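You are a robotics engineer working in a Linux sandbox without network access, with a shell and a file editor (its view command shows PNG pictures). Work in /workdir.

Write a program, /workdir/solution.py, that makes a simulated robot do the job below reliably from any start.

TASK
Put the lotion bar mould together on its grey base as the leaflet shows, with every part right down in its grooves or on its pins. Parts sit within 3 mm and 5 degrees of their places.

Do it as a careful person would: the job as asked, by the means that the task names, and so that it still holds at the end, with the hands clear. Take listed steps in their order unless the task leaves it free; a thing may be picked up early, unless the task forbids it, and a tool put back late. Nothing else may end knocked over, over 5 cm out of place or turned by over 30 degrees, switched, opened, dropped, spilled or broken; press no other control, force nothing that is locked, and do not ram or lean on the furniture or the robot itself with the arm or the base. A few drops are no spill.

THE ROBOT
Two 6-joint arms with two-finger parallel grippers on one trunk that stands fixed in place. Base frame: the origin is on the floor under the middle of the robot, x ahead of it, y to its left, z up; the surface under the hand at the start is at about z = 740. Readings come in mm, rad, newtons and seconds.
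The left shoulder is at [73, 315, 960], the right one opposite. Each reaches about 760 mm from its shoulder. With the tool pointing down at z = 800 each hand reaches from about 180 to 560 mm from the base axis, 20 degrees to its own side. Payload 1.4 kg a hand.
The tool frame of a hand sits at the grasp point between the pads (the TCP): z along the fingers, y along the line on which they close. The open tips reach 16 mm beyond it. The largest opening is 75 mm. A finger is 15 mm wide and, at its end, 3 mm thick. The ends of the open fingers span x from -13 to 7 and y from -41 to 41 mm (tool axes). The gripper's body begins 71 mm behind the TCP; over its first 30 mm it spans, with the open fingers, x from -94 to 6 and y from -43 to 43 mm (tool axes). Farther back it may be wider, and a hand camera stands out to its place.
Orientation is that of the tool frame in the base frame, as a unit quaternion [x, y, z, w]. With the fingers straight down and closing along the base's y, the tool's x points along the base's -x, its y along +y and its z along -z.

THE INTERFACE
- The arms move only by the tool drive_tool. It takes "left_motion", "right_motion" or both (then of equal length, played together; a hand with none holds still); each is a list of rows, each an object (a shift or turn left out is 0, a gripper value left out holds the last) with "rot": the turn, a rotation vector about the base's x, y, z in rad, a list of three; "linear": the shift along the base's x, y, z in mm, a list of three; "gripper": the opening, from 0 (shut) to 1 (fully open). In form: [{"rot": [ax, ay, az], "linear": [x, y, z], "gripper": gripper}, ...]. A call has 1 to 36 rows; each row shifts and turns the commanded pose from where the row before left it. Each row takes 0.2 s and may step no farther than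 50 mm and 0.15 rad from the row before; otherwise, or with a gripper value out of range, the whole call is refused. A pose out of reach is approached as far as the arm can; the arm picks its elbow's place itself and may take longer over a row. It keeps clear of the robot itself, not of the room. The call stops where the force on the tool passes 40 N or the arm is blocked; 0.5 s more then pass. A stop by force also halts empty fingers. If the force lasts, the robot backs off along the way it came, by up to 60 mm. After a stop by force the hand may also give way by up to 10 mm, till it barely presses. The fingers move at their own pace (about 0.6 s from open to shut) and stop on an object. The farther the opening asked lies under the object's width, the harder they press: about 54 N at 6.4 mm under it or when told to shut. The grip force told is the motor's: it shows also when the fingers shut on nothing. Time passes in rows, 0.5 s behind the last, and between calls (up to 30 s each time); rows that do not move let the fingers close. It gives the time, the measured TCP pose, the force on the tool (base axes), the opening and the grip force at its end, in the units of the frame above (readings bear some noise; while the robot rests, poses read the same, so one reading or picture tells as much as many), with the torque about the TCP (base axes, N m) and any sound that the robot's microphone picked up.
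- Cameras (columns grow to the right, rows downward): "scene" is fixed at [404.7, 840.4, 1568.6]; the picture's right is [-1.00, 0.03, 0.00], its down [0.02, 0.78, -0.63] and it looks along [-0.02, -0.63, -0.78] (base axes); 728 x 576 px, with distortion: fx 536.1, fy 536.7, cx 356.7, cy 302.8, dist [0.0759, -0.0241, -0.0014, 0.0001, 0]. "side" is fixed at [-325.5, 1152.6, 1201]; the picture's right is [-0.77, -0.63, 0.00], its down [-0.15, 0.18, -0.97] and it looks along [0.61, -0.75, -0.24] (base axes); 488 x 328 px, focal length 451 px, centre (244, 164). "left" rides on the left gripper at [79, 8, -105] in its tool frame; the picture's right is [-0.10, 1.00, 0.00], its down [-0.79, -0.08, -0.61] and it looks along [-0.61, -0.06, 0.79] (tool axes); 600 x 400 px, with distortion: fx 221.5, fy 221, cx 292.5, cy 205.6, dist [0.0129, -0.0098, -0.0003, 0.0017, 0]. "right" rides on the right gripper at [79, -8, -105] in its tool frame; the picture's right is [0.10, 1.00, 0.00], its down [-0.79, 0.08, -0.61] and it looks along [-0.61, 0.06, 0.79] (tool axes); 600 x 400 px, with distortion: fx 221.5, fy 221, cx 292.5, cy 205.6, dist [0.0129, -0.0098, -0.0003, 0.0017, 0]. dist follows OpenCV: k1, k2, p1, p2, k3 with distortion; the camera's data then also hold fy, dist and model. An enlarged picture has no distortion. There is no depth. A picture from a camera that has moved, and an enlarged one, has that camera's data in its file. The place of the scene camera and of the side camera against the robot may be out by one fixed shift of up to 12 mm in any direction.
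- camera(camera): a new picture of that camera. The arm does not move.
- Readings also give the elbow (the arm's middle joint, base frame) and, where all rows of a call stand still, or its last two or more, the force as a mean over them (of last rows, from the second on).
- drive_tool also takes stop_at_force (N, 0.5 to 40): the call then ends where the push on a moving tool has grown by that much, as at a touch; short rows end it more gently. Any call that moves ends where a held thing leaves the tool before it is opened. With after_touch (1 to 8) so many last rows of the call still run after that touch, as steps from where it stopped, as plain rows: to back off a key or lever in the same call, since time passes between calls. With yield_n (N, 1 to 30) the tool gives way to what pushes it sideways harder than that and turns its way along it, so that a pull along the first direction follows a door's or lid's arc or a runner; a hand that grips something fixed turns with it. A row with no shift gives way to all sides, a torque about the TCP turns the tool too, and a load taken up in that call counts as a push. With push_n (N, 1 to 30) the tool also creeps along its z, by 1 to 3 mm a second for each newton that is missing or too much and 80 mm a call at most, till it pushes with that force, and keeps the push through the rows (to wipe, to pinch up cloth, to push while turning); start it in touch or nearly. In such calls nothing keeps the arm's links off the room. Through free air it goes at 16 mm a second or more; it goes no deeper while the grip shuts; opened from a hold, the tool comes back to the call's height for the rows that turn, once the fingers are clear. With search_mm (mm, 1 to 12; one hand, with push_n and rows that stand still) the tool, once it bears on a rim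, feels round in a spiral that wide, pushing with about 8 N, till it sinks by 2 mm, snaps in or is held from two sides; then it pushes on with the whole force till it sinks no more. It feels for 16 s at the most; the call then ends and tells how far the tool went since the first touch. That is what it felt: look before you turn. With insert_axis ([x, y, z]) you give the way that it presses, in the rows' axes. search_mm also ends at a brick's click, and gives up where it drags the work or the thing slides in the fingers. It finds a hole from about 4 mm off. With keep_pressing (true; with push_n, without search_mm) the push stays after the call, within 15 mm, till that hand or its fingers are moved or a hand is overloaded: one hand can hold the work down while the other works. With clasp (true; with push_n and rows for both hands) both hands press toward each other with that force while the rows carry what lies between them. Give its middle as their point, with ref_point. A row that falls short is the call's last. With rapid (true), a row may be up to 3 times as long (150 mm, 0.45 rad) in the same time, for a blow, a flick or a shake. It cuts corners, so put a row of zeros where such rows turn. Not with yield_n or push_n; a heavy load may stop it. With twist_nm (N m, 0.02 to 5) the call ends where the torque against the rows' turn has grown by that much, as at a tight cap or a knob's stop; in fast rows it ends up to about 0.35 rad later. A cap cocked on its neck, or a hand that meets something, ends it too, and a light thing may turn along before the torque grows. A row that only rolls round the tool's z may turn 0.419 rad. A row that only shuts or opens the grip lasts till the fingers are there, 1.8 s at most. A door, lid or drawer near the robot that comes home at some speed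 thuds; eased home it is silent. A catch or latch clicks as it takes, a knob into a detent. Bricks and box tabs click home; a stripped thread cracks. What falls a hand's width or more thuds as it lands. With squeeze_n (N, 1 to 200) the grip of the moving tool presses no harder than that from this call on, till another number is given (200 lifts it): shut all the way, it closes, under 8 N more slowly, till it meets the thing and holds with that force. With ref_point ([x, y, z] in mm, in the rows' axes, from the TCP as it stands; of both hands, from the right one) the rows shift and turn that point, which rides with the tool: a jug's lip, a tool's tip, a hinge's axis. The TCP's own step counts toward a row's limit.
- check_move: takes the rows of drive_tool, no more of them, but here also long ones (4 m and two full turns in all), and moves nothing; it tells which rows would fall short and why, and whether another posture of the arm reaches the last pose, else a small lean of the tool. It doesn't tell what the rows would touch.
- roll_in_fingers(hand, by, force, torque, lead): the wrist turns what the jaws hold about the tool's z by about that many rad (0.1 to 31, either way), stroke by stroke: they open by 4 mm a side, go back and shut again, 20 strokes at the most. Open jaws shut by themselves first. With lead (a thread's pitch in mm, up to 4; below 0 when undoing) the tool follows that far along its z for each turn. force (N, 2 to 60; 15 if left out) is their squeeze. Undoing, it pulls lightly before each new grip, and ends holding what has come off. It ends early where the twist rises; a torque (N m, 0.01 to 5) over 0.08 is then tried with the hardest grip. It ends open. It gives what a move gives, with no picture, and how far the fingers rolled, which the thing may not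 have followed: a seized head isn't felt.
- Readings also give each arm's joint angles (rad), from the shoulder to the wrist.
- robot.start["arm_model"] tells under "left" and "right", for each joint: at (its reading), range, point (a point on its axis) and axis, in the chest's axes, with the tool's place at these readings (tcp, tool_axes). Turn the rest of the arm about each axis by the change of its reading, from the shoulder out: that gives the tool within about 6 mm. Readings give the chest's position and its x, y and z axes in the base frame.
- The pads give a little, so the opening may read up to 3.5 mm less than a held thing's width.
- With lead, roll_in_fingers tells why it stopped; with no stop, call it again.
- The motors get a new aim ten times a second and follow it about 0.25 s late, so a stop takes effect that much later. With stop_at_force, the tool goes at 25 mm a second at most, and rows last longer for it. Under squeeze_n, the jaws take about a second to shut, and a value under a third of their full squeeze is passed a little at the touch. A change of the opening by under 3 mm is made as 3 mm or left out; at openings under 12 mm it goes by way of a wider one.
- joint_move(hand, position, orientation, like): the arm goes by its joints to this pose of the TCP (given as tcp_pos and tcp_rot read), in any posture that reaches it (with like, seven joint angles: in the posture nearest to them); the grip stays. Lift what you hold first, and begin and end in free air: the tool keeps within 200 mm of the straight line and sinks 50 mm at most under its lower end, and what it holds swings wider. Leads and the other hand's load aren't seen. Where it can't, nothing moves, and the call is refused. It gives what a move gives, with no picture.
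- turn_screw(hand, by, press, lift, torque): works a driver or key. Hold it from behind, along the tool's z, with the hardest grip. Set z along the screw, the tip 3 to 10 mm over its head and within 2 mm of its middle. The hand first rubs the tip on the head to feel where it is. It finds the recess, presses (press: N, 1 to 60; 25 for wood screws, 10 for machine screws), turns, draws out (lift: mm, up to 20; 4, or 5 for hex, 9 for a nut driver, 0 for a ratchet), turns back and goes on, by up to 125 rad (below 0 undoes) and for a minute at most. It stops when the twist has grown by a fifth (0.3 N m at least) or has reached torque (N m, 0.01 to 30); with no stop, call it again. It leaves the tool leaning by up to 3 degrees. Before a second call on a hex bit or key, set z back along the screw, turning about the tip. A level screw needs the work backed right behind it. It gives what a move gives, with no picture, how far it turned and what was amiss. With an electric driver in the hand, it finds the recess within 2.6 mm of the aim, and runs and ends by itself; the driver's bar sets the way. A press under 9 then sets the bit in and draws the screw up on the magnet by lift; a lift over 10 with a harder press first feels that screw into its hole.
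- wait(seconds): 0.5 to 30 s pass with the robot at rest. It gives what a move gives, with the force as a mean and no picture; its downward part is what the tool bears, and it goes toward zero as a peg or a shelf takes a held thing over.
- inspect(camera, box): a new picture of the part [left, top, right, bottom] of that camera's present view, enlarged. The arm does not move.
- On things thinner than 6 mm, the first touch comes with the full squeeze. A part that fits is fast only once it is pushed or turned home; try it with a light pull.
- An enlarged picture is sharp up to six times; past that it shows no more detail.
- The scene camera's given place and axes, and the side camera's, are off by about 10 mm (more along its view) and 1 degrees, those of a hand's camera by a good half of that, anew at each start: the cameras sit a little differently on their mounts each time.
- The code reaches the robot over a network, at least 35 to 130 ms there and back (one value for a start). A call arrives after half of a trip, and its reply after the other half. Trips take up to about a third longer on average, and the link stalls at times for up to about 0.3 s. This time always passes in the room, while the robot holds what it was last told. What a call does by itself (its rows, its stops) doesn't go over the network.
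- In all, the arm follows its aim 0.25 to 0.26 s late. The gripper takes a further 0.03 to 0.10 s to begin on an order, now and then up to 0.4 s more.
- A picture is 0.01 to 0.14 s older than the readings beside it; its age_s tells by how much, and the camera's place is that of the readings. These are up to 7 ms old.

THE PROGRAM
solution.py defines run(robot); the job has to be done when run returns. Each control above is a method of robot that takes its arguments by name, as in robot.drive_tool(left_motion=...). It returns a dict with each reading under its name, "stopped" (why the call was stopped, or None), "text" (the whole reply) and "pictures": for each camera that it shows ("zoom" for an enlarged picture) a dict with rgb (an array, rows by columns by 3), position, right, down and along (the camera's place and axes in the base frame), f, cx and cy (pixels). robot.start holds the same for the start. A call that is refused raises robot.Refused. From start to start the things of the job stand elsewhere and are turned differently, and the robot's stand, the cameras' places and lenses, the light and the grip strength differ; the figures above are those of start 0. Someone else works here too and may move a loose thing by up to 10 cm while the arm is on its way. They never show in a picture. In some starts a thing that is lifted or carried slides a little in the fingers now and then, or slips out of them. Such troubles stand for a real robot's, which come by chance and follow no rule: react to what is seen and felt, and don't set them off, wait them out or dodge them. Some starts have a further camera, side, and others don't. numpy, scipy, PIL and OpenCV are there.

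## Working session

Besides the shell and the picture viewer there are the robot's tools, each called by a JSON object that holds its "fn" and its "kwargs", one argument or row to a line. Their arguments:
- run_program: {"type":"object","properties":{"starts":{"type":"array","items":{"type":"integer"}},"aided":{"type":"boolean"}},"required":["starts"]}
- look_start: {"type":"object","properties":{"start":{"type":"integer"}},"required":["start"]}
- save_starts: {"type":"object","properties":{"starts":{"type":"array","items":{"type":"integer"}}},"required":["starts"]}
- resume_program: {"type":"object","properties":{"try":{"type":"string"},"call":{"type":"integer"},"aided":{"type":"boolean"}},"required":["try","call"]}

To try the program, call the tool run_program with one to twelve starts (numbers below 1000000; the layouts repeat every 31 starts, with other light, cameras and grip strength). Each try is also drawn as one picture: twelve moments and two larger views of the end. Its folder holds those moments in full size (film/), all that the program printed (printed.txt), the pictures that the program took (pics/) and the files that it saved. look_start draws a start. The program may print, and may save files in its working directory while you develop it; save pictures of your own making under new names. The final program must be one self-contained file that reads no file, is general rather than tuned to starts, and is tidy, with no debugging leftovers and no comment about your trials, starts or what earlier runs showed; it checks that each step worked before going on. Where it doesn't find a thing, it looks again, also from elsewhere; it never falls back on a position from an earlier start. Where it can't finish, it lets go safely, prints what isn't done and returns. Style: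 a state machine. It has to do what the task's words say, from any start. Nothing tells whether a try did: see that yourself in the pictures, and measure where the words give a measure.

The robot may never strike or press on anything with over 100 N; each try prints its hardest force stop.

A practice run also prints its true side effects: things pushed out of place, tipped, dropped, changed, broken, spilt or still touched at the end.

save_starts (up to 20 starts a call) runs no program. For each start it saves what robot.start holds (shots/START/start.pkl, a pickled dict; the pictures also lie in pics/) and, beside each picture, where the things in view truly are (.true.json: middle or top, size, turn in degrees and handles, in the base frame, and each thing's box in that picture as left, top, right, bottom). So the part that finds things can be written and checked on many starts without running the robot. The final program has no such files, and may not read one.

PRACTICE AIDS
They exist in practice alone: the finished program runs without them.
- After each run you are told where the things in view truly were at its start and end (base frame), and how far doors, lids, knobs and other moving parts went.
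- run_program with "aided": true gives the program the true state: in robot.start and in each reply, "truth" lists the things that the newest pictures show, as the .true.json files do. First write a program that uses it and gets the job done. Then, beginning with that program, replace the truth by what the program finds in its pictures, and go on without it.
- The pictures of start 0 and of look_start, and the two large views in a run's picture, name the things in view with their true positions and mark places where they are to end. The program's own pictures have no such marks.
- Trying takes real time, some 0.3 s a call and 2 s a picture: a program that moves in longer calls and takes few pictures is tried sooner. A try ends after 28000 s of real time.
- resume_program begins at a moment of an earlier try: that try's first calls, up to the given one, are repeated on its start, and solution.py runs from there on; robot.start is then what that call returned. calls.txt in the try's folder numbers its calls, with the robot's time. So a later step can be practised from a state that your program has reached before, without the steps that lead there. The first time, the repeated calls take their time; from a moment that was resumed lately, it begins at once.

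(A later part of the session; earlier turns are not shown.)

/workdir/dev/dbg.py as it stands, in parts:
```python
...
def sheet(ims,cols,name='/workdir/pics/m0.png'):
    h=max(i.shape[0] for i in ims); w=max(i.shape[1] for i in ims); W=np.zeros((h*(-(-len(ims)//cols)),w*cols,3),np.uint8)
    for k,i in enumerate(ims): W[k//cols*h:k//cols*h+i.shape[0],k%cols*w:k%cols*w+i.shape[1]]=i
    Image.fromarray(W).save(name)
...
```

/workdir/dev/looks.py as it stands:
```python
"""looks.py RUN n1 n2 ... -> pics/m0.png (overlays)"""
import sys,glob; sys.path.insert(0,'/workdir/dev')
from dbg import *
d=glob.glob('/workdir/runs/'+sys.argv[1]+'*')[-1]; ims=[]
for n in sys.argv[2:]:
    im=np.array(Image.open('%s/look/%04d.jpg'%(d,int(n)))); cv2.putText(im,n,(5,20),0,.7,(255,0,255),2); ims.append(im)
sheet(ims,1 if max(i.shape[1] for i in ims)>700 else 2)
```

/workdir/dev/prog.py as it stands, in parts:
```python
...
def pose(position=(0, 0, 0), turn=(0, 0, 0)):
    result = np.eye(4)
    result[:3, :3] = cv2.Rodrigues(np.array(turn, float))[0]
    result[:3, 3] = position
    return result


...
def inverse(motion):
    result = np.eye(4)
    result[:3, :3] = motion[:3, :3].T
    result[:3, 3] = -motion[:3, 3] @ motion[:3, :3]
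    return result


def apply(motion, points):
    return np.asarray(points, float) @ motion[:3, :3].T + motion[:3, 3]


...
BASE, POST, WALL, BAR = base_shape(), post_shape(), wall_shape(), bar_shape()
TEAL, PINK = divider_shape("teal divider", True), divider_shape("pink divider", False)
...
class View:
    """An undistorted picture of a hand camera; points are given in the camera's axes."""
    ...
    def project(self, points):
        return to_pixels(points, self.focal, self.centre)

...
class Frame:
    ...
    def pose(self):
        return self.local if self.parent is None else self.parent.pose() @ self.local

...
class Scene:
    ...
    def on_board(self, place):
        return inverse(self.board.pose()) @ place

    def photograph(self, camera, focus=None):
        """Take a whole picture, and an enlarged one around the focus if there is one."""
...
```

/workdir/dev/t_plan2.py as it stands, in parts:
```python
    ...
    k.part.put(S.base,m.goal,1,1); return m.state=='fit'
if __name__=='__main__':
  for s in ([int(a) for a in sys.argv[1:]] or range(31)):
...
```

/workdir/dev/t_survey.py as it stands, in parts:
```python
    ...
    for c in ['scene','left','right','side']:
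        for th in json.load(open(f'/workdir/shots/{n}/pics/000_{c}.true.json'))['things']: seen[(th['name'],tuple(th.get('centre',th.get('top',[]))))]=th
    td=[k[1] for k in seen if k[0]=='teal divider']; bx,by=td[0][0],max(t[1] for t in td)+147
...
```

{"fn": "run_program", "kwargs": {
  "starts": [0,1,13,24,20,8],
  "aided": true
}}

```text
start 0: the program ran to its end; ended at 319 s after 231 calls; force stops 0; side effects: none; picture: runs/023_start0/film.png
truly, at the start (base frame, mm): corner post middle [424.0, 472.0, 782.0], turned -90.0 degrees; corner post middle [424.0, 424.0, 782.0], turned -90.0 degrees; corner post middle [480.0, 472.0, 782.0], turned -90.0 degrees; corner post middle [480.0, 424.0, 782.0], turned -90.0 degrees; mould wall middle [452.0, 374.0, 770.0], turned 0.0 degrees; mould wall middle [535.0, 543.0, 767.0], turned -88.0 degrees; mould wall middle [452.0, 276.0, 770.0], turned 0.0 degrees; mould wall middle [499.0, 229.0, 770.0], turned -2.0 degrees; teal divider middle [452.0, -67.0, 770.0], turned 0.0 degrees; teal divider middle [452.0, -163.0, 770.0], turned 0.0 degrees; pink divider middle [452.0, -115.0, 770.0], turned 0.0 degrees; pink divider middle [452.0, -211.0, 770.0], turned 0.0 degrees; lock bar middle [452.0, -261.0, 762.0], turned 0.0 degrees; lock bar middle [452.0, -311.0, 762.0], turned 0.0 degrees
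truly, at the end (base frame, mm): corner post middle [474.0, 454.0, 766.0], turned -15.0 degrees; corner post middle [424.0, 424.0, 782.0], turned -90.0 degrees; corner post middle [510.0, 211.0, 773.0], turned -55.0 degrees; corner post middle [480.0, 424.0, 782.0], turned -90.0 degrees; mould wall middle [452.0, 374.0, 770.0], turned 0.0 degrees; mould wall middle [535.0, 544.0, 767.0], turned -88.0 degrees; mould wall middle [452.0, 276.0, 770.0], turned 0.0 degrees; mould wall middle [441.0, 221.0, 757.0], turned 6.0 degrees; teal divider middle [407.0, 61.0, 771.0], turned 77.0 degrees; teal divider middle [450.0, -134.0, 761.0], turned 0.0 degrees; pink divider middle [452.0, -114.0, 770.0], turned 0.0 degrees; pink divider middle [459.0, -181.0, 759.0], turned 0.0 degrees; lock bar middle [450.0, -262.0, 762.0], turned 0.0 degrees; lock bar middle [452.0, -311.0, 762.0], turned 0.0 degrees; mould kit board middle [437.0, 80.0, 750.0], turned -90.0 degrees; mould base middle [400.0, 81.0, 759.0], turned -91.0 degrees
calls 231 state None seated 0 real 322 {'inspect': 84, 'drive_tool': 206}

start 1: the program ran to its end; ended at 221 s after 186 calls; force stops 0; side effects: none; picture: runs/023_start1/film.png
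truly, at the start (base frame, mm): corner post middle [474.0, 372.0, 782.0], turned -90.0 degrees; corner post middle [474.0, 324.0, 782.0], turned -90.0 degrees; corner post middle [530.0, 372.0, 782.0], turned -90.0 degrees; corner post middle [530.0, 324.0, 782.0], turned -90.0 degrees; mould wall middle [502.0, 274.0, 770.0], turned 0.0 degrees; mould wall middle [502.0, 225.0, 770.0], turned 0.0 degrees; mould wall middle [502.0, 176.0, 770.0], turned 0.0 degrees; mould wall middle [502.0, 127.0, 770.0], turned 0.0 degrees; teal divider middle [502.0, -167.0, 770.0], turned 0.0 degrees; teal divider middle [502.0, -263.0, 770.0], turned 0.0 degrees; pink divider middle [502.0, -215.0, 770.0], turned 0.0 degrees; pink divider middle [502.0, -311.0, 770.0], turned 0.0 degrees; lock bar middle [502.0, -361.0, 762.0], turned 0.0 degrees; lock bar middle [502.0, -411.0, 762.0], turned 0.0 degrees; mould base middle [502.0, -20.0, 759.0], turned -90.0 degrees; mould kit board middle [487.0, -20.0, 750.0], turned -90.0 degrees
truly, at the end (base frame, mm): corner post middle [483.0, 292.0, 757.0], turned -92.0 degrees; corner post middle [470.0, 331.0, 784.0], turned -90.0 degrees; corner post middle [593.0, 393.0, 757.0], turned 174.0 degrees; corner post middle [563.0, 356.0, 762.0], turned 0.0 degrees; mould wall middle [502.0, 271.0, 770.0], turned 1.0 degrees; mould wall middle [502.0, 225.0, 770.0], turned 0.0 degrees; mould wall middle [502.0, 176.0, 770.0], turned 0.0 degrees; mould wall middle [502.0, 127.0, 770.0], turned 0.0 degrees; teal divider middle [502.0, -167.0, 770.0], turned 0.0 degrees; teal divider middle [502.0, -263.0, 770.0], turned 0.0 degrees; pink divider middle [502.0, -215.0, 770.0], turned 0.0 degrees; pink divider middle [502.0, -311.0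, 770.0], turned 0.0 degrees; lock bar middle [502.0, -361.0, 762.0], turned 0.0 degrees; lock bar middle [496.0, -411.0, 762.0], turned 0.0 degrees; mould kit board middle [487.0, -20.0, 750.0], turned -90.0 degrees; mould base middle [387.0, -23.0, 759.0], turned -92.0 degrees
calls 186 state None seated 0 real 235 {'inspect': 66, 'drive_tool': 154}

start 13: the program ran to its end; ended at 310 s after 235 calls; force stops 0; side effects: mould wall2 on the floor; picture: runs/023_start13/film.png
truly, at the start (base frame, mm): corner post middle [474.0, 222.0, 782.0], turned -90.0 degrees; corner post middle [474.0, 174.0, 782.0], turned -90.0 degrees; corner post middle [530.0, 222.0, 782.0], turned -90.0 degrees; corner post middle [530.0, 174.0, 782.0], turned -90.0 degrees; mould wall middle [502.0, 124.0, 770.0], turned 0.0 degrees; mould wall middle [406.0, 51.0, 770.0], turned 11.0 degrees; mould wall middle [585.0, -45.0, 770.0], turned -179.0 degrees; mould wall middle [404.0, -16.0, 770.0], turned -3.0 degrees; teal divider middle [502.0, -317.0, 770.0], turned 0.0 degrees; teal divider middle [502.0, -413.0, 770.0], turned 0.0 degrees; pink divider middle [502.0, -365.0, 770.0], turned 0.0 degrees; pink divider middle [502.0, -461.0, 770.0], turned 0.0 degrees; lock bar middle [502.0, -511.0, 762.0], turned 0.0 degrees; lock bar middle [502.0, -561.0, 762.0], turned 0.0 degrees
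truly, at the end (base frame, mm): corner post middle [474.0, 222.0, 782.0], turned -90.0 degrees; corner post middle [459.0, 59.0, 757.0], turned -3.0 degrees; corner post middle [530.0, 222.0, 782.0], turned -90.0 degrees; corner post middle [530.0, 174.0, 782.0], turned -90.0 degrees; mould wall middle [493.0, 128.0, 770.0], turned 0.0 degrees; mould wall middle [452.0, -90.0, 790.0], turned 46.0 degrees; mould wall middle [194.0, -630.0, 8.0], turned 99.0 degrees; mould wall middle [404.0, -17.0, 770.0], turned -4.0 degrees; teal divider middle [463.0, -254.0, 771.0], turned 28.0 degrees; teal divider middle [502.0, -413.0, 770.0], turned 0.0 degrees; pink divider middle [502.0, -365.0, 770.0], turned 0.0 degrees; pink divider middle [502.0, -461.0, 770.0], turned 0.0 degrees; lock bar middle [415.0, -300.0, 754.0], turned 18.0 degrees; lock bar middle [497.0, -555.0, 762.0], turned 1.0 degrees; mould base middle [394.0, -167.0, 759.0], turned -87.0 degrees; mould kit board middle [487.0, -170.0, 750.0], turned -90.0 degrees
calls 235 state None seated 0 real 318 {'inspect': 77, 'drive_tool': 205}

start 24: the program ran to its end; ended at 292 s after 232 calls; force stops 0; side effects: none; picture: runs/023_start24/film.png
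truly, at the start (base frame, mm): corner post middle [424.0, 522.0, 782.0], turned -90.0 degrees; corner post middle [424.0, 474.0, 782.0], turned -90.0 degrees; corner post middle [480.0, 522.0, 782.0], turned -90.0 degrees; corner post middle [480.0, 474.0, 782.0], turned -90.0 degrees; mould wall middle [452.0, 424.0, 770.0], turned 0.0 degrees; mould wall middle [580.0, 492.0, 770.0], turned -87.0 degrees; mould wall middle [452.0, 326.0, 770.0], turned 0.0 degrees; mould wall middle [452.0, 277.0, 770.0], turned 0.0 degrees; teal divider middle [452.0, -17.0, 770.0], turned 0.0 degrees; teal divider middle [452.0, -113.0, 770.0], turned 0.0 degrees; pink divider middle [452.0, -65.0, 770.0], turned 0.0 degrees; pink divider middle [452.0, -161.0, 770.0], turned 0.0 degrees; lock bar middle [452.0, -211.0, 762.0], turned 0.0 degrees; lock bar middle [452.0, -261.0, 762.0], turned 0.0 degrees
truly, at the end (base frame, mm): corner post middle [424.0, 522.0, 782.0], turned -90.0 degrees; corner post middle [448.0, 352.0, 757.0], turned -109.0 degrees; corner post middle [427.0, 420.0, 757.0], turned -91.0 degrees; corner post middle [480.0, 474.0, 782.0], turned -90.0 degrees; mould wall middle [571.0, 203.0, 770.0], turned -44.0 degrees; mould wall middle [580.0, 492.0, 770.0], turned -87.0 degrees; mould wall middle [452.0, 326.0, 770.0], turned 0.0 degrees; mould wall middle [445.0, 275.0, 770.0], turned 1.0 degrees; teal divider middle [452.0, -18.0, 770.0], turned 0.0 degrees; teal divider middle [452.0, -112.0, 770.0], turned 0.0 degrees; pink divider middle [447.0, -65.0, 770.0], turned 0.0 degrees; pink divider middle [451.0, -133.0, 761.0], turned 0.0 degrees; lock bar middle [452.0, -211.0, 762.0], turned 0.0 degrees; lock bar middle [384.0, 32.0, 774.0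], turned 25.0 degrees; mould base middle [391.0, 130.0, 759.0], turned -91.0 degrees; mould kit board middle [437.0, 130.0, 750.0], turned -90.0 degrees
calls 232 state None seated 0 real 305 {'inspect': 68, 'drive_tool': 212}

start 20: the program ran to its end; ended at 335 s after 256 calls; force stops 0; side effects: none; picture: runs/023_start20/film.png
truly, at the start (base frame, mm): corner post middle [474.0, 522.0, 782.0], turned -90.0 degrees; corner post middle [474.0, 474.0, 782.0], turned -90.0 degrees; corner post middle [530.0, 522.0, 782.0], turned -90.0 degrees; corner post middle [530.0, 474.0, 782.0], turned -90.0 degrees; mould wall middle [502.0, 424.0, 770.0], turned 0.0 degrees; mould wall middle [453.0, 384.0, 770.0], turned -178.0 degrees; mould wall middle [502.0, 326.0, 770.0], turned 0.0 degrees; mould wall middle [502.0, 277.0, 770.0], turned 0.0 degrees; teal divider middle [502.0, -17.0, 770.0], turned 0.0 degrees; teal divider middle [502.0, -113.0, 770.0], turned 0.0 degrees; pink divider middle [502.0, -65.0, 770.0], turned 0.0 degrees; pink divider middle [502.0, -161.0, 770.0], turned 0.0 degrees; lock bar middle [502.0, -211.0, 762.0], turned 0.0 degrees; lock bar middle [502.0, -261.0, 762.0], turned 0.0 degrees
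truly, at the end (base frame, mm): corner post middle [437.0, 262.0, 757.0], turned 164.0 degrees; corner post middle [473.0, 474.0, 782.0], turned -90.0 degrees; corner post middle [576.0, 517.0, 761.0], turned -119.0 degrees; corner post middle [351.0, 276.0, 757.0], turned -100.0 degrees; mould wall middle [502.0, 424.0, 770.0], turned 0.0 degrees; mould wall middle [448.0, 389.0, 770.0], turned 177.0 degrees; mould wall middle [452.0, 123.0, 792.0], turned 1.0 degrees; mould wall middle [343.0, 146.0, 792.0], turned -80.0 degrees; teal divider middle [502.0, -17.0, 770.0], turned 0.0 degrees; teal divider middle [382.0, 97.0, 771.0], turned 67.0 degrees; pink divider middle [502.0, -65.0, 770.0], turned 0.0 degrees; pink divider middle [502.0, -161.0, 770.0], turned 0.0 degrees; lock bar middle [502.0, -211.0, 762.0], turned 0.0 degrees; lock bar middle [497.0, -261.0, 762.0], turned 0.0 degrees; mould base middle [400.0, 125.0, 759.0], turned -94.0 degrees; mould kit board middle [487.0, 130.0, 750.0], turned -90.0 degrees
calls 256 state None seated 0 real 325 {'inspect': 84, 'drive_tool': 215}

start 8: the program ran to its end; ended at 325 s after 246 calls; force stops 0; side effects: none; picture: runs/023_start8/film.png
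truly, at the start (base frame, mm): corner post middle [524.0, 372.0, 782.0], turned -90.0 degrees; corner post middle [524.0, 324.0, 782.0], turned -90.0 degrees; corner post middle [580.0, 372.0, 782.0], turned -90.0 degrees; corner post middle [580.0, 324.0, 782.0], turned -90.0 degrees; mould wall middle [552.0, 274.0, 770.0], turned 0.0 degrees; mould wall middle [676.0, 382.0, 770.0], turned 35.0 degrees; mould wall middle [552.0, 176.0, 770.0], turned 0.0 degrees; mould wall middle [552.0, 127.0, 770.0], turned 0.0 degrees; teal divider middle [552.0, -167.0, 770.0], turned 0.0 degrees; teal divider middle [552.0, -263.0, 770.0], turned 0.0 degrees; pink divider middle [552.0, -215.0, 770.0], turned 0.0 degrees; pink divider middle [552.0, -311.0, 770.0], turned 0.0 degrees; lock bar middle [552.0, -361.0, 762.0], turned 0.0 degrees; lock bar middle [552.0, -411.0, 762.0], turned 0.0 degrees
truly, at the end (base frame, mm): corner post middle [524.0, 372.0, 782.0], turned -90.0 degrees; corner post middle [427.0, 205.0, 757.0], turned -115.0 degrees; corner post middle [580.0, 372.0, 782.0], turned -90.0 degrees; corner post middle [580.0, 324.0, 782.0], turned -90.0 degrees; mould wall middle [552.0, 274.0, 770.0], turned 0.0 degrees; mould wall middle [479.0, 126.0, 757.0], turned -17.0 degrees; mould wall middle [420.0, 26.0, 790.0], turned -63.0 degrees; mould wall middle [554.0, 168.0, 757.0], turned -4.0 degrees; teal divider middle [546.0, -166.0, 770.0], turned 0.0 degrees; teal divider middle [547.0, -263.0, 770.0], turned 0.0 degrees; pink divider middle [507.0, -187.0, 761.0], turned 0.0 degrees; pink divider middle [556.0, -311.0, 770.0], turned 0.0 degrees; lock bar middle [552.0, -361.0, 762.0], turned 0.0 degrees; lock bar middle [546.0, -408.0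, 762.0], turned 0.0 degrees; mould base middle [431.0, -20.0, 759.0], turned -91.0 degrees; mould kit board middle [537.0, -20.0, 750.0], turned -90.0 degrees
calls 246 state None seated 0 real 336 {'inspect': 79, 'drive_tool': 224}
```

```bash
cd /workdir; grep -h -E "DROP|TROUBLE|STOPPED|Trace|Error" runs/023_*/log.txt | cut -c1-150; ls runs/023_start0/drops | head -8; du -sh runs/023_*
```

```text
[75] DROP lock bar 6 22 (-2.0 -343.4 101.6 | -0.3 0.2 0.0)
[99] DROP wall 13 15 (-45.2 88.7 100.7 | -0.2 0.3 -1.5)
[122] DROP corner post 20 21 (35.6 84.9 98.4 | 0.0 0.2 -1.5)
[146] DROP teal divider 23 26 (-25.3 -6.6 100.0 | -0.2 1.2 85.6)
[170] DROP teal divider 12 24 (2.5 -190.6 104.6 | -1.6 3.4 20.4)
[193] DROP pink divider 12 23 (12.6 -210.3 105.3 | 0.0 2.3 -0.7)
[217] DROP corner post 8 28 (-30.9 389.7 99.7 | -0.3 1.4 0.1)
[229] TROUBLE the wall is not where it was
[64] TROUBLE the base is not where it was
[80] DROP corner post 10 22 (28.1 353.8 97.7 | -0.4 1.1 -1.4)
[103] DROP corner post 14 28 (-13.1 244.9 98.7 | 1.2 0.3 -26.2)
[112] TROUBLE the base is not where it was
[132] DROP lock bar 6 23 (-4.5 -391.0 102.0 | -0.5 0.8 0.4)
[141] TROUBLE the base is not where it was
[161] DROP corner post 4 28 (26.6 343.1 71.5 | 0.1 0.5 -0.9)
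[173] TROUBLE the corner post is not where it was
[178] TROUBLE the base is not where it was
[184] TROUBLE the base is not where it was
[75] DROP lock bar 15 22 (-87.3 -81.4 116.2 | -1.3 1.0 60.8)
[98] DROP teal divider 15 25 (-34.8 -77.0 102.9 | -1.3 2.4 42.7)
[121] DROP wall 30 33 (-186.6 -1.3 102.9 | -0.5 0.6 91.6)
[147] DROP wall 23 34 (-42.8 66.1 110.9 | -3.5 7.8 67.1)
[171] DROP corner post 22 24 (-24.5 99.8 100.8 | -0.0 0.1 -85.4)
[183] TROUBLE the base is not where it was
[202] DROP lock bar 10 25 (3.1 -347.7 105.2 | 0.3 1.0 7.6)
[226] DROP wall 5 19 (-4.5 296.6 83.9 | -0.2 0.9 0.2)
[75] DROP teal divider 19 22 (-116.9 -16.8 98.5 | -0.6 0.8 81.0)
[98] DROP wall 21 24 (-178.1 4.6 102.4 | 0.1 0.5 -90.3)
[121] DROP corner post 17 23 (-114.6 137.4 114.8 | 0.3 0.7 -4.0)
[147] DROP corner post 5 28 (24.0 390.9 82.9 | -0.3 1.5 -0.8)
[171] DROP lock bar 5 24 (-2.9 -389.5 97.9 | 0.0 0.8 -0.0)
[195] DROP wall 17 21 (-82.1 -59.2 100.3 | -0.3 0.3 -3.8)
[224] DROP corner post 19 25 (-123.3 114.3 114.4 | -0.1 1.0 -3.9)
[247] DROP wall 5 17 (-53.2 252.0 86.7 | -0.0 0.7 1.4)
[69] DROP wall 18 21 (31.0 18.1 101.4 | 0.1 0.2 -84.9)
[93] DROP pink divider 12 20 (-2.7 -191.8 103.7 | -0.7 2.0 0.1)
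[116] DROP lock bar 18 24 (-82.0 -71.4 108.2 | -0.4 0.6 70.8)
[139] DROP corner post 14 24 (-3.7 229.8 120.5 | 0.0 1.0 -1.2)
[165] DROP corner post 14 21 (-67.4 175.4 108.3 | -0.5 0.9 -1.1)
[180] TROUBLE the teal divider is not where it was
[199] DROP pink divider 11 24 (1.9 -163.3 109.7 | 0.6 1.5 0.4)
[223] DROP wall 9 13 (-21.7 122.5 103.6 | 0.5 0.4 1.0)
[72] DROP teal divider 8 22 (-4.9 -240.2 98.6 | -0.3 1.5 1.0)
[95] DROP teal divider 10 25 (-11.2 -137.0 100.4 | -0.7 2.4 7.3)
[119] DROP corner post 15 22 (-120.0 163.6 104.8 | 0.6 1.0 -0.9)
[142] DROP wall 17 22 (-159.9 28.8 101.4 | 0.3 1.4 -72.8)
[166] DROP pink divider 11 18 (-38.3 -125.5 100.5 | -0.4 1.0 0.1)
[190] DROP wall 21 24 (-106.3 95.9 99.9 | 0.1 0.0 1.1)
[214] DROP lock bar 6 25 (-4.6 -387.6 96.6 | 1.1 1.3 -0.1)
[237] DROP pink divider 9 23 (-3.7 -273.6 100.2 | 0.2 1.4 -0.0)
0078_12_scene.pkl
0081_12_right.pkl
0084_12_right.pkl
0102_04_scene.pkl
0105_04_left.pkl
0108_04_left.pkl
0125_03_scene.pkl
0128_03_left.pkl
104M	runs/023_start0
78M	runs/023_start1
101M	runs/023_start13
108M	runs/023_start20
96M	runs/023_start24
114M	runs/023_start8
```

View /workdir/runs/023_start13/film.png

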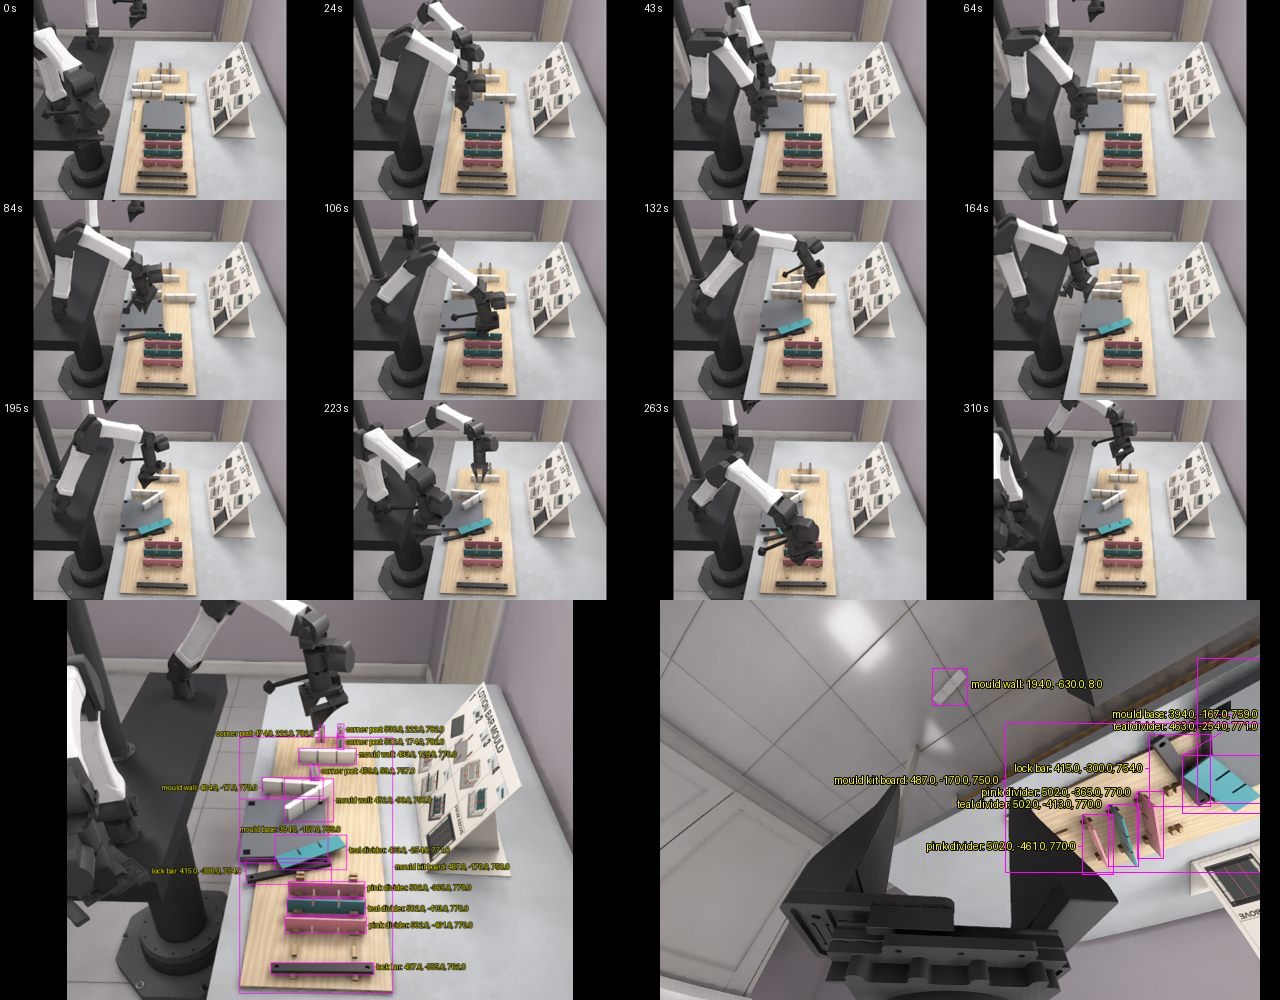

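```bash
cd /workdir; grep -E "look" runs/023_start1/log.txt | sed -n '24,34p' | cut -c1-200; grep -h FAIL runs/023_start*/log.txt | cut -c1-170; python3 dev/looks.py 023_start1 64 112 >/dev/null
```

```text
[45]   look r  be0.84/160 bd0.76/58 wl0.86/11 tr0.74/19 tip [-92.8 -83.6  17.1] w0.0 (-104.0 -0.3 0.6 | -0.1 0.1 0.6) [5.2, -0.6, 4.7]
[47]   look l  be0.52/180 bd0.64/59 wl0.66/53 tr0.99/21 tip [-93.   85.   17.7] w0.0 (-104.0 -0.7 0.7 | -0.1 -0.2 0.6) [4.5, 0.2, 3.5]
[48]   look r  be0.91/163 bd0.86/57 wl0.87/12 tr0.72/18 tip [-92.7 -83.5  17. ] w0.0 (-104.3 -0.3 0.8 | -0.0 -0.2 0.6) [3.6, -2.0, 6.2]
[50]   look l  be0.41/182 bd0.62/60 wl0.60/52 tr0.99/21 tip [-92.9  84.9  17.6] w0.0 (-104.3 -0.4 0.8 | -0.1 -0.1 0.6) [-1.4, 3.1, 5.9]
[51]   look r  be0.84/163 bd0.86/58 wl0.85/12 tr0.79/19 tip [-92.8 -83.7  17.1] w0.0 (-104.5 -0.2 0.9 | -0.0 -0.1 0.6) [3.9, -1.9, 6.2]
[53]   look l  be0.60/178 bd0.46/58 wl0.43/40 tr0.77/24 tip [-93.5  85.9  17.9] w0.0 (-105.9 -0.2 1.3 | -0.0 -1.6 1.2) [0.9, 2.3, 5.9]
[54]   look r  be0.89/158 bd0.26/53 tr0.82/11 tip [-93.1 -82.8  16.5] w0.0 (-106.2 0.2 1.5 | 0.0 -1.7 1.1) [-2.5, -2.6, 7.9]
[56]   look l  be0.68/166 bd0.56/58 wl0.43/27 tr0.94/23 tip [-93.3  86.3  17.9] w0.0 (-113.0 -2.4 1.8 | 0.2 -3.0 -1.0) [2.3, 0.4, 4.5]
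[57]   look r  be0.80/156 bd0.43/46 wl0.75/10 tip [-93.8 -84.8  16.7] w0.0 (-113.9 -2.1 2.2 | 0.1 -2.9 -1.4) [3.3, 0.6, 5.5]
[59]   look l  be0.64/191 bd0.63/60 wl0.28/48 tr0.98/25 pr0.81/10 tip [-93.1  87.9  30.8] w0.0 (-109.9 -0.2 2.4 | -0.0 -2.8 0.9) [0.2, 0.2, -1.1]
[60]   look r  be0.90/168 bd0.02/46 wl0.13/11 tip [-94.7 -85.   27.6] w0.0 (-109.9 -0.2 2.4 | -0.0 -2.8 0.9) [0.6, 0.5, -0.8]
[64]   look l FAIL be0.16/241 bd0.88/328 ct0.71/237 ct0.69/155 ct0.65/107 ct0.72/90 wl0.70/419 wl0.77/350 wl0.95/276 wl0.87/363 tr1.00/10 tip [102.7 241.2  92. ] w30.0
[112]   look l FAIL be0.02/236 bd0.79/284 ct0.30/68 ct0.88/50 wl0.78/248 wl0.86/142 wl0.85/247 wl0.23/246 tip [ 63.7 218.4 135.4] w75.0
[141]   look r FAIL be0.21/141 bd0.73/331 wl0.83/13 tr0.93/34 pr0.98/25 tr0.99/59 pr0.97/92 lr0.95/184 tip [  59.5 -411.2  134.6] w74.9
[178]   look l FAIL be0.02/286 bd0.81/257 wl0.77/387 wl0.98/270 wl0.97/307 wl0.30/313 tr0.99/15 tip [101.8 193.2  94.8] w30.0
[184]   look r FAIL be0.02/201 bd0.69/740 tr0.91/276 pr0.63/269 tr0.94/131 pr0.87/257 lr0.94/302 tip [  97.1 -248.1   93.4] w17.9
[183]   look r FAIL be0.19/382 bd0.70/812 pr0.85/177 tr0.90/251 pr0.84/290 lr0.90/133 tip [  90.7 -203.2   96.3] w18.0Traceback (most recent call last):
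  File "/workdir/dev/looks.py", line 6, in <module>
    im=np.array(Image.open('%s/look/%04d.jpg'%(d,int(n)))); cv2.putText(im,n,(5,20),0,.7,(255,0,255),2); ims.append(im)
                ~~~~~~~~~~^^^^^^^^^^^^^^^^^^^^^^^^^^^^^^^
    fp = builtins.open(filename, "rb")
FileNotFoundError: [Errno 2] No such file or directory: '/workdir/runs/023_start13/look/0112.jpg'
```

View /workdir/pics/m0.png

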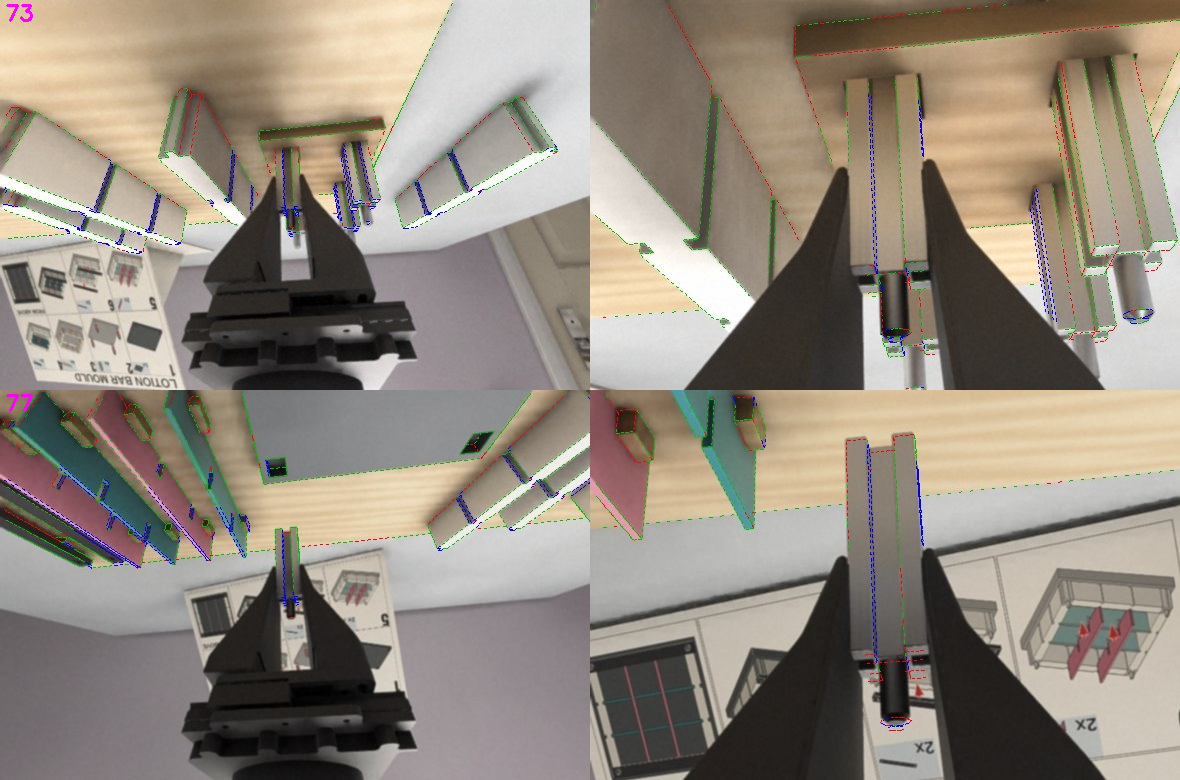

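```bash
cd /workdir; sed -i "s#glob.glob('/workdir/runs/'+sys.argv\[1\]+'\*')\[-1\]#sorted(glob.glob('/workdir/runs/'+sys.argv[1]+'*'))[0]#" dev/looks.py; cat > dev/drops.py <<'E'
from dbg import *
import prog, harness, glob, sys
from prog import *
NAME={POST:'corner post',WALL:'mould wall',TEAL:'teal divider',PINK:'pink divider',BAR:'lock bar'}
def load(f):
    d=harness.load(f); S=d['scene']
    pics=[dict(p,rgb=cv2.imdecode(p['rgb'],1)) for p in d['pics']]; it=iter(pics); cam=S.camera
    cam.picture=lambda region=None:View(next(it)); cam.region_around=lambda p:None
    S.photograph(cam,0 if len(pics)>1 else None); d['pics']=pics; return d,S,d['part']
def groups(pat):
    G={}
    for f in sorted(glob.glob('/workdir/runs/%s/drops/*.pkl'%pat)): G.setdefault((f.split('/')[3],int(f.split('_')[-2])),[]).append(f)
    return G
def truth(run,d,S,part,used):
    t0=[t for t in pickle.load(open('/workdir/shots/%d/start.pkl'%(int(run.split('start')[1])%31),'rb')).get('truth',[])]
    import json; n=int(run.split('start')[1])%31; seen=[]
    for c in ['scene','left','right','side']: seen+=json.load(open(f'/workdir/shots/{n}/pics/000_{c}.true.json'))['things']
    td=[t['centre'] for t in seen if t['name']=='teal divider']; o=np.array([td[0][0],max(t[1] for t in td)+147,749])
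    known=[apply(S.on_board(p.pose()),p.shape.middle) for p in S.parts if p.shape is part.shape and not p.lost]+used
    c=[(np.array(t['centre'])-o,t) for t in d['truth'] if t['name']==NAME[part.shape]]
    c=[x for x in c if all(np.linalg.norm(x[0]-k)>7 for k in known)]
    return min(c,key=lambda x:np.linalg.norm(x[0]-part.local[:3,3])) if c else (None,None)
if __name__=='__main__':
    ims=[]; used={}
    for (run,k),fs in groups(sys.argv[1]).items():
        d,S,part=load(fs[0]); c,t=truth(run,d,S,part,used.setdefault((run,part.shape),[]))
        if t is None: print(run,k,part.shape.name,'no truth'); continue
        used[run,part.shape].append(c); print(run,k,part.shape.name,len(fs),c,'moved %.0f'%np.linalg.norm((c-part.local[:3,3])[:2]),'yaw',t['yaw'],'tilt',t['tilt'],np.array(t['foot_top_z'])-749)
        d,S,part=load(fs[-1]); v=S.views[0]; u=v.project(apply(inverse(S.on_board(S.camera.pose())),[c]))[0]
        im=cv2.getRectSubPix(d['pics'][0]['rgb'],(250,200),tuple(np.clip(u,0,v.size))); cv2.putText(im,'%s/%d'%(run[9:],k),(2,14),0,.5,(255,0,255),1); ims.append(im)
    sheet(ims,7)
E
cd dev; python3 drops.py '023_*'
```

```text
023_start0 12 lock bar 3 [  -2. -342.   13.] moved 1 yaw 0.0 tilt 0 [ 8. 18.]
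023_start0 4 wall 3 [-11. 140.   8.] moved 62 yaw 5.0 tilt 90 [ 0. 16.]
023_start0 3 corner post 3 [ 58. 131.  24.] moved 51 yaw -56.0 tilt 90 [16. 32.]
023_start0 8 teal divider 3 [-45. -19.  22.] moved 23 yaw 77.0 tilt 90 [20. 24.]
023_start0 10 teal divider 3 [  -2. -214.   12.] moved 24 yaw 0.0 tilt 60 [ 0. 24.]
023_start0 11 pink divider 3 [   7. -261.   10.] moved 51 yaw 0.0 tilt 65 [ 0. 21.]
023_start0 2 corner post 3 [ 22. 374.  17.] moved 55 yaw -15.0 tilt 90 [ 9. 25.]
023_start1 3 corner post 3 [ 91. 413.   8.] moved 86 yaw 174.0 tilt 90 [ 0. 16.]
023_start1 2 corner post 2 [-19. 312.   8.] moved 67 yaw -92.0 tilt 90 [ 0. 16.]
023_start1 13 lock bar 2 [  -6. -391.   13.] moved 1 yaw 0.0 tilt 0 [ 8. 18.]
023_start1 1 corner post 3 [-32. 351.  35.] moved 59 yaw -90.0 tilt 15 [ 0. 70.]
023_start13 12 lock bar 3 [ -87. -130.    5.] moved 49 yaw 18.0 tilt 180 [ 0. 10.]
023_start13 8 teal divider 3 [-39. -84.  22.] moved 8 yaw 28.0 tilt 90 [20. 24.]
023_start13 5 wall 3 [-308. -460. -741.] moved 475 yaw 99.0 tilt 90 [-749. -733.]
023_start13 6 wall 3 [-51.  81.  41.] moved 17 yaw 48.0 tilt 0 [20. 62.]
023_start13 0 corner post 3 [-43. 229.   8.] moved 131 yaw -3.0 tilt 90 [ 0. 16.]
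023_start13 13 lock bar 3 [  -5. -385.   13.] moved 38 yaw 1.0 tilt 0 [ 8. 18.]
023_start13 7 wall 3 [ -9. 298.  21.] moved 5 yaw 0.0 tilt 0 [ 0. 42.]
023_start20 10 teal divider 3 [-120.  -33.   22.] moved 17 yaw 67.0 tilt 90 [20. 24.]
023_start20 4 wall 3 [-159.   16.   43.] moved 22 yaw -80.0 tilt 3 [20. 67.]
023_start20 2 corner post 3 [-65. 132.   8.] moved 50 yaw 164.0 tilt 90 [ 0. 16.]
023_start20 3 corner post 3 [ 74. 387.  12.] moved 50 yaw -119.0 tilt 99 [-2. 26.]
023_start20 13 lock bar 3 [  -5. -391.   13.] moved 3 yaw 0.0 tilt 0 [ 8. 18.]
023_start20 5 wall 3 [-50.  -7.  43.] moved 61 yaw 1.0 tilt 3 [19. 68.]
023_start20 1 corner post 3 [-151.  146.    8.] moved 42 yaw -100.0 tilt 90 [ 0. 16.]
023_start20 6 wall 3 [-54. 259.  21.] moved 7 yaw 177.0 tilt 0 [ 0. 42.]
023_start24 7 wall 3 [119.  73.  21.] moved 104 yaw -44.0 tilt 180 [ 0. 42.]
023_start24 11 pink divider 3 [  -1. -263.   12.] moved 71 yaw 0.0 tilt 58 [ 0. 25.]
023_start24 13 lock bar 3 [-68. -98.  25.] moved 30 yaw 25.0 tilt 0 [20. 30.]
023_start24 3 corner post 3 [-25. 290.   8.] moved 64 yaw -91.0 tilt 90 [ 0. 16.]
023_start24 0 corner post 3 [ -4. 222.   8.] moved 79 yaw -109.0 tilt 90 [ 0. 16.]
023_start24 9 pink divider 3 [  -5. -195.   21.] moved 32 yaw 0.0 tilt 0 [ 0. 42.]
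023_start24 6 wall 3 [ -7. 145.  21.] moved 27 yaw 1.0 tilt 0 [ 0. 42.]
023_start8 10 teal divider 3 [  -5. -243.   21.] moved 3 yaw 0.0 tilt 0 [ 0. 42.]
023_start8 8 teal divider 3 [  -6. -147.   21.] moved 11 yaw 0.0 tilt 0 [ 0. 42.]
023_start8 0 corner post 3 [-125.  225.    8.] moved 62 yaw -115.0 tilt 90 [ 0. 16.]
023_start8 5 wall 3 [-132.   46.   41.] moved 33 yaw -63.0 tilt 0 [20. 62.]
023_start8 9 pink divider 3 [ -45. -167.   12.] moved 42 yaw 0.0 tilt 58 [ 0. 25.]
023_start8 4 wall 3 [-73. 146.   8.] moved 60 yaw -17.0 tilt 90 [ 0. 16.]
023_start8 13 lock bar 3 [  -6. -388.   13.] moved 1 yaw 0.0 tilt 0 [ 8. 18.]
023_start8 11 pink divider 3 [   4. -291.   21.] moved 19 yaw 0.0 tilt 0 [ 0. 42.]
```

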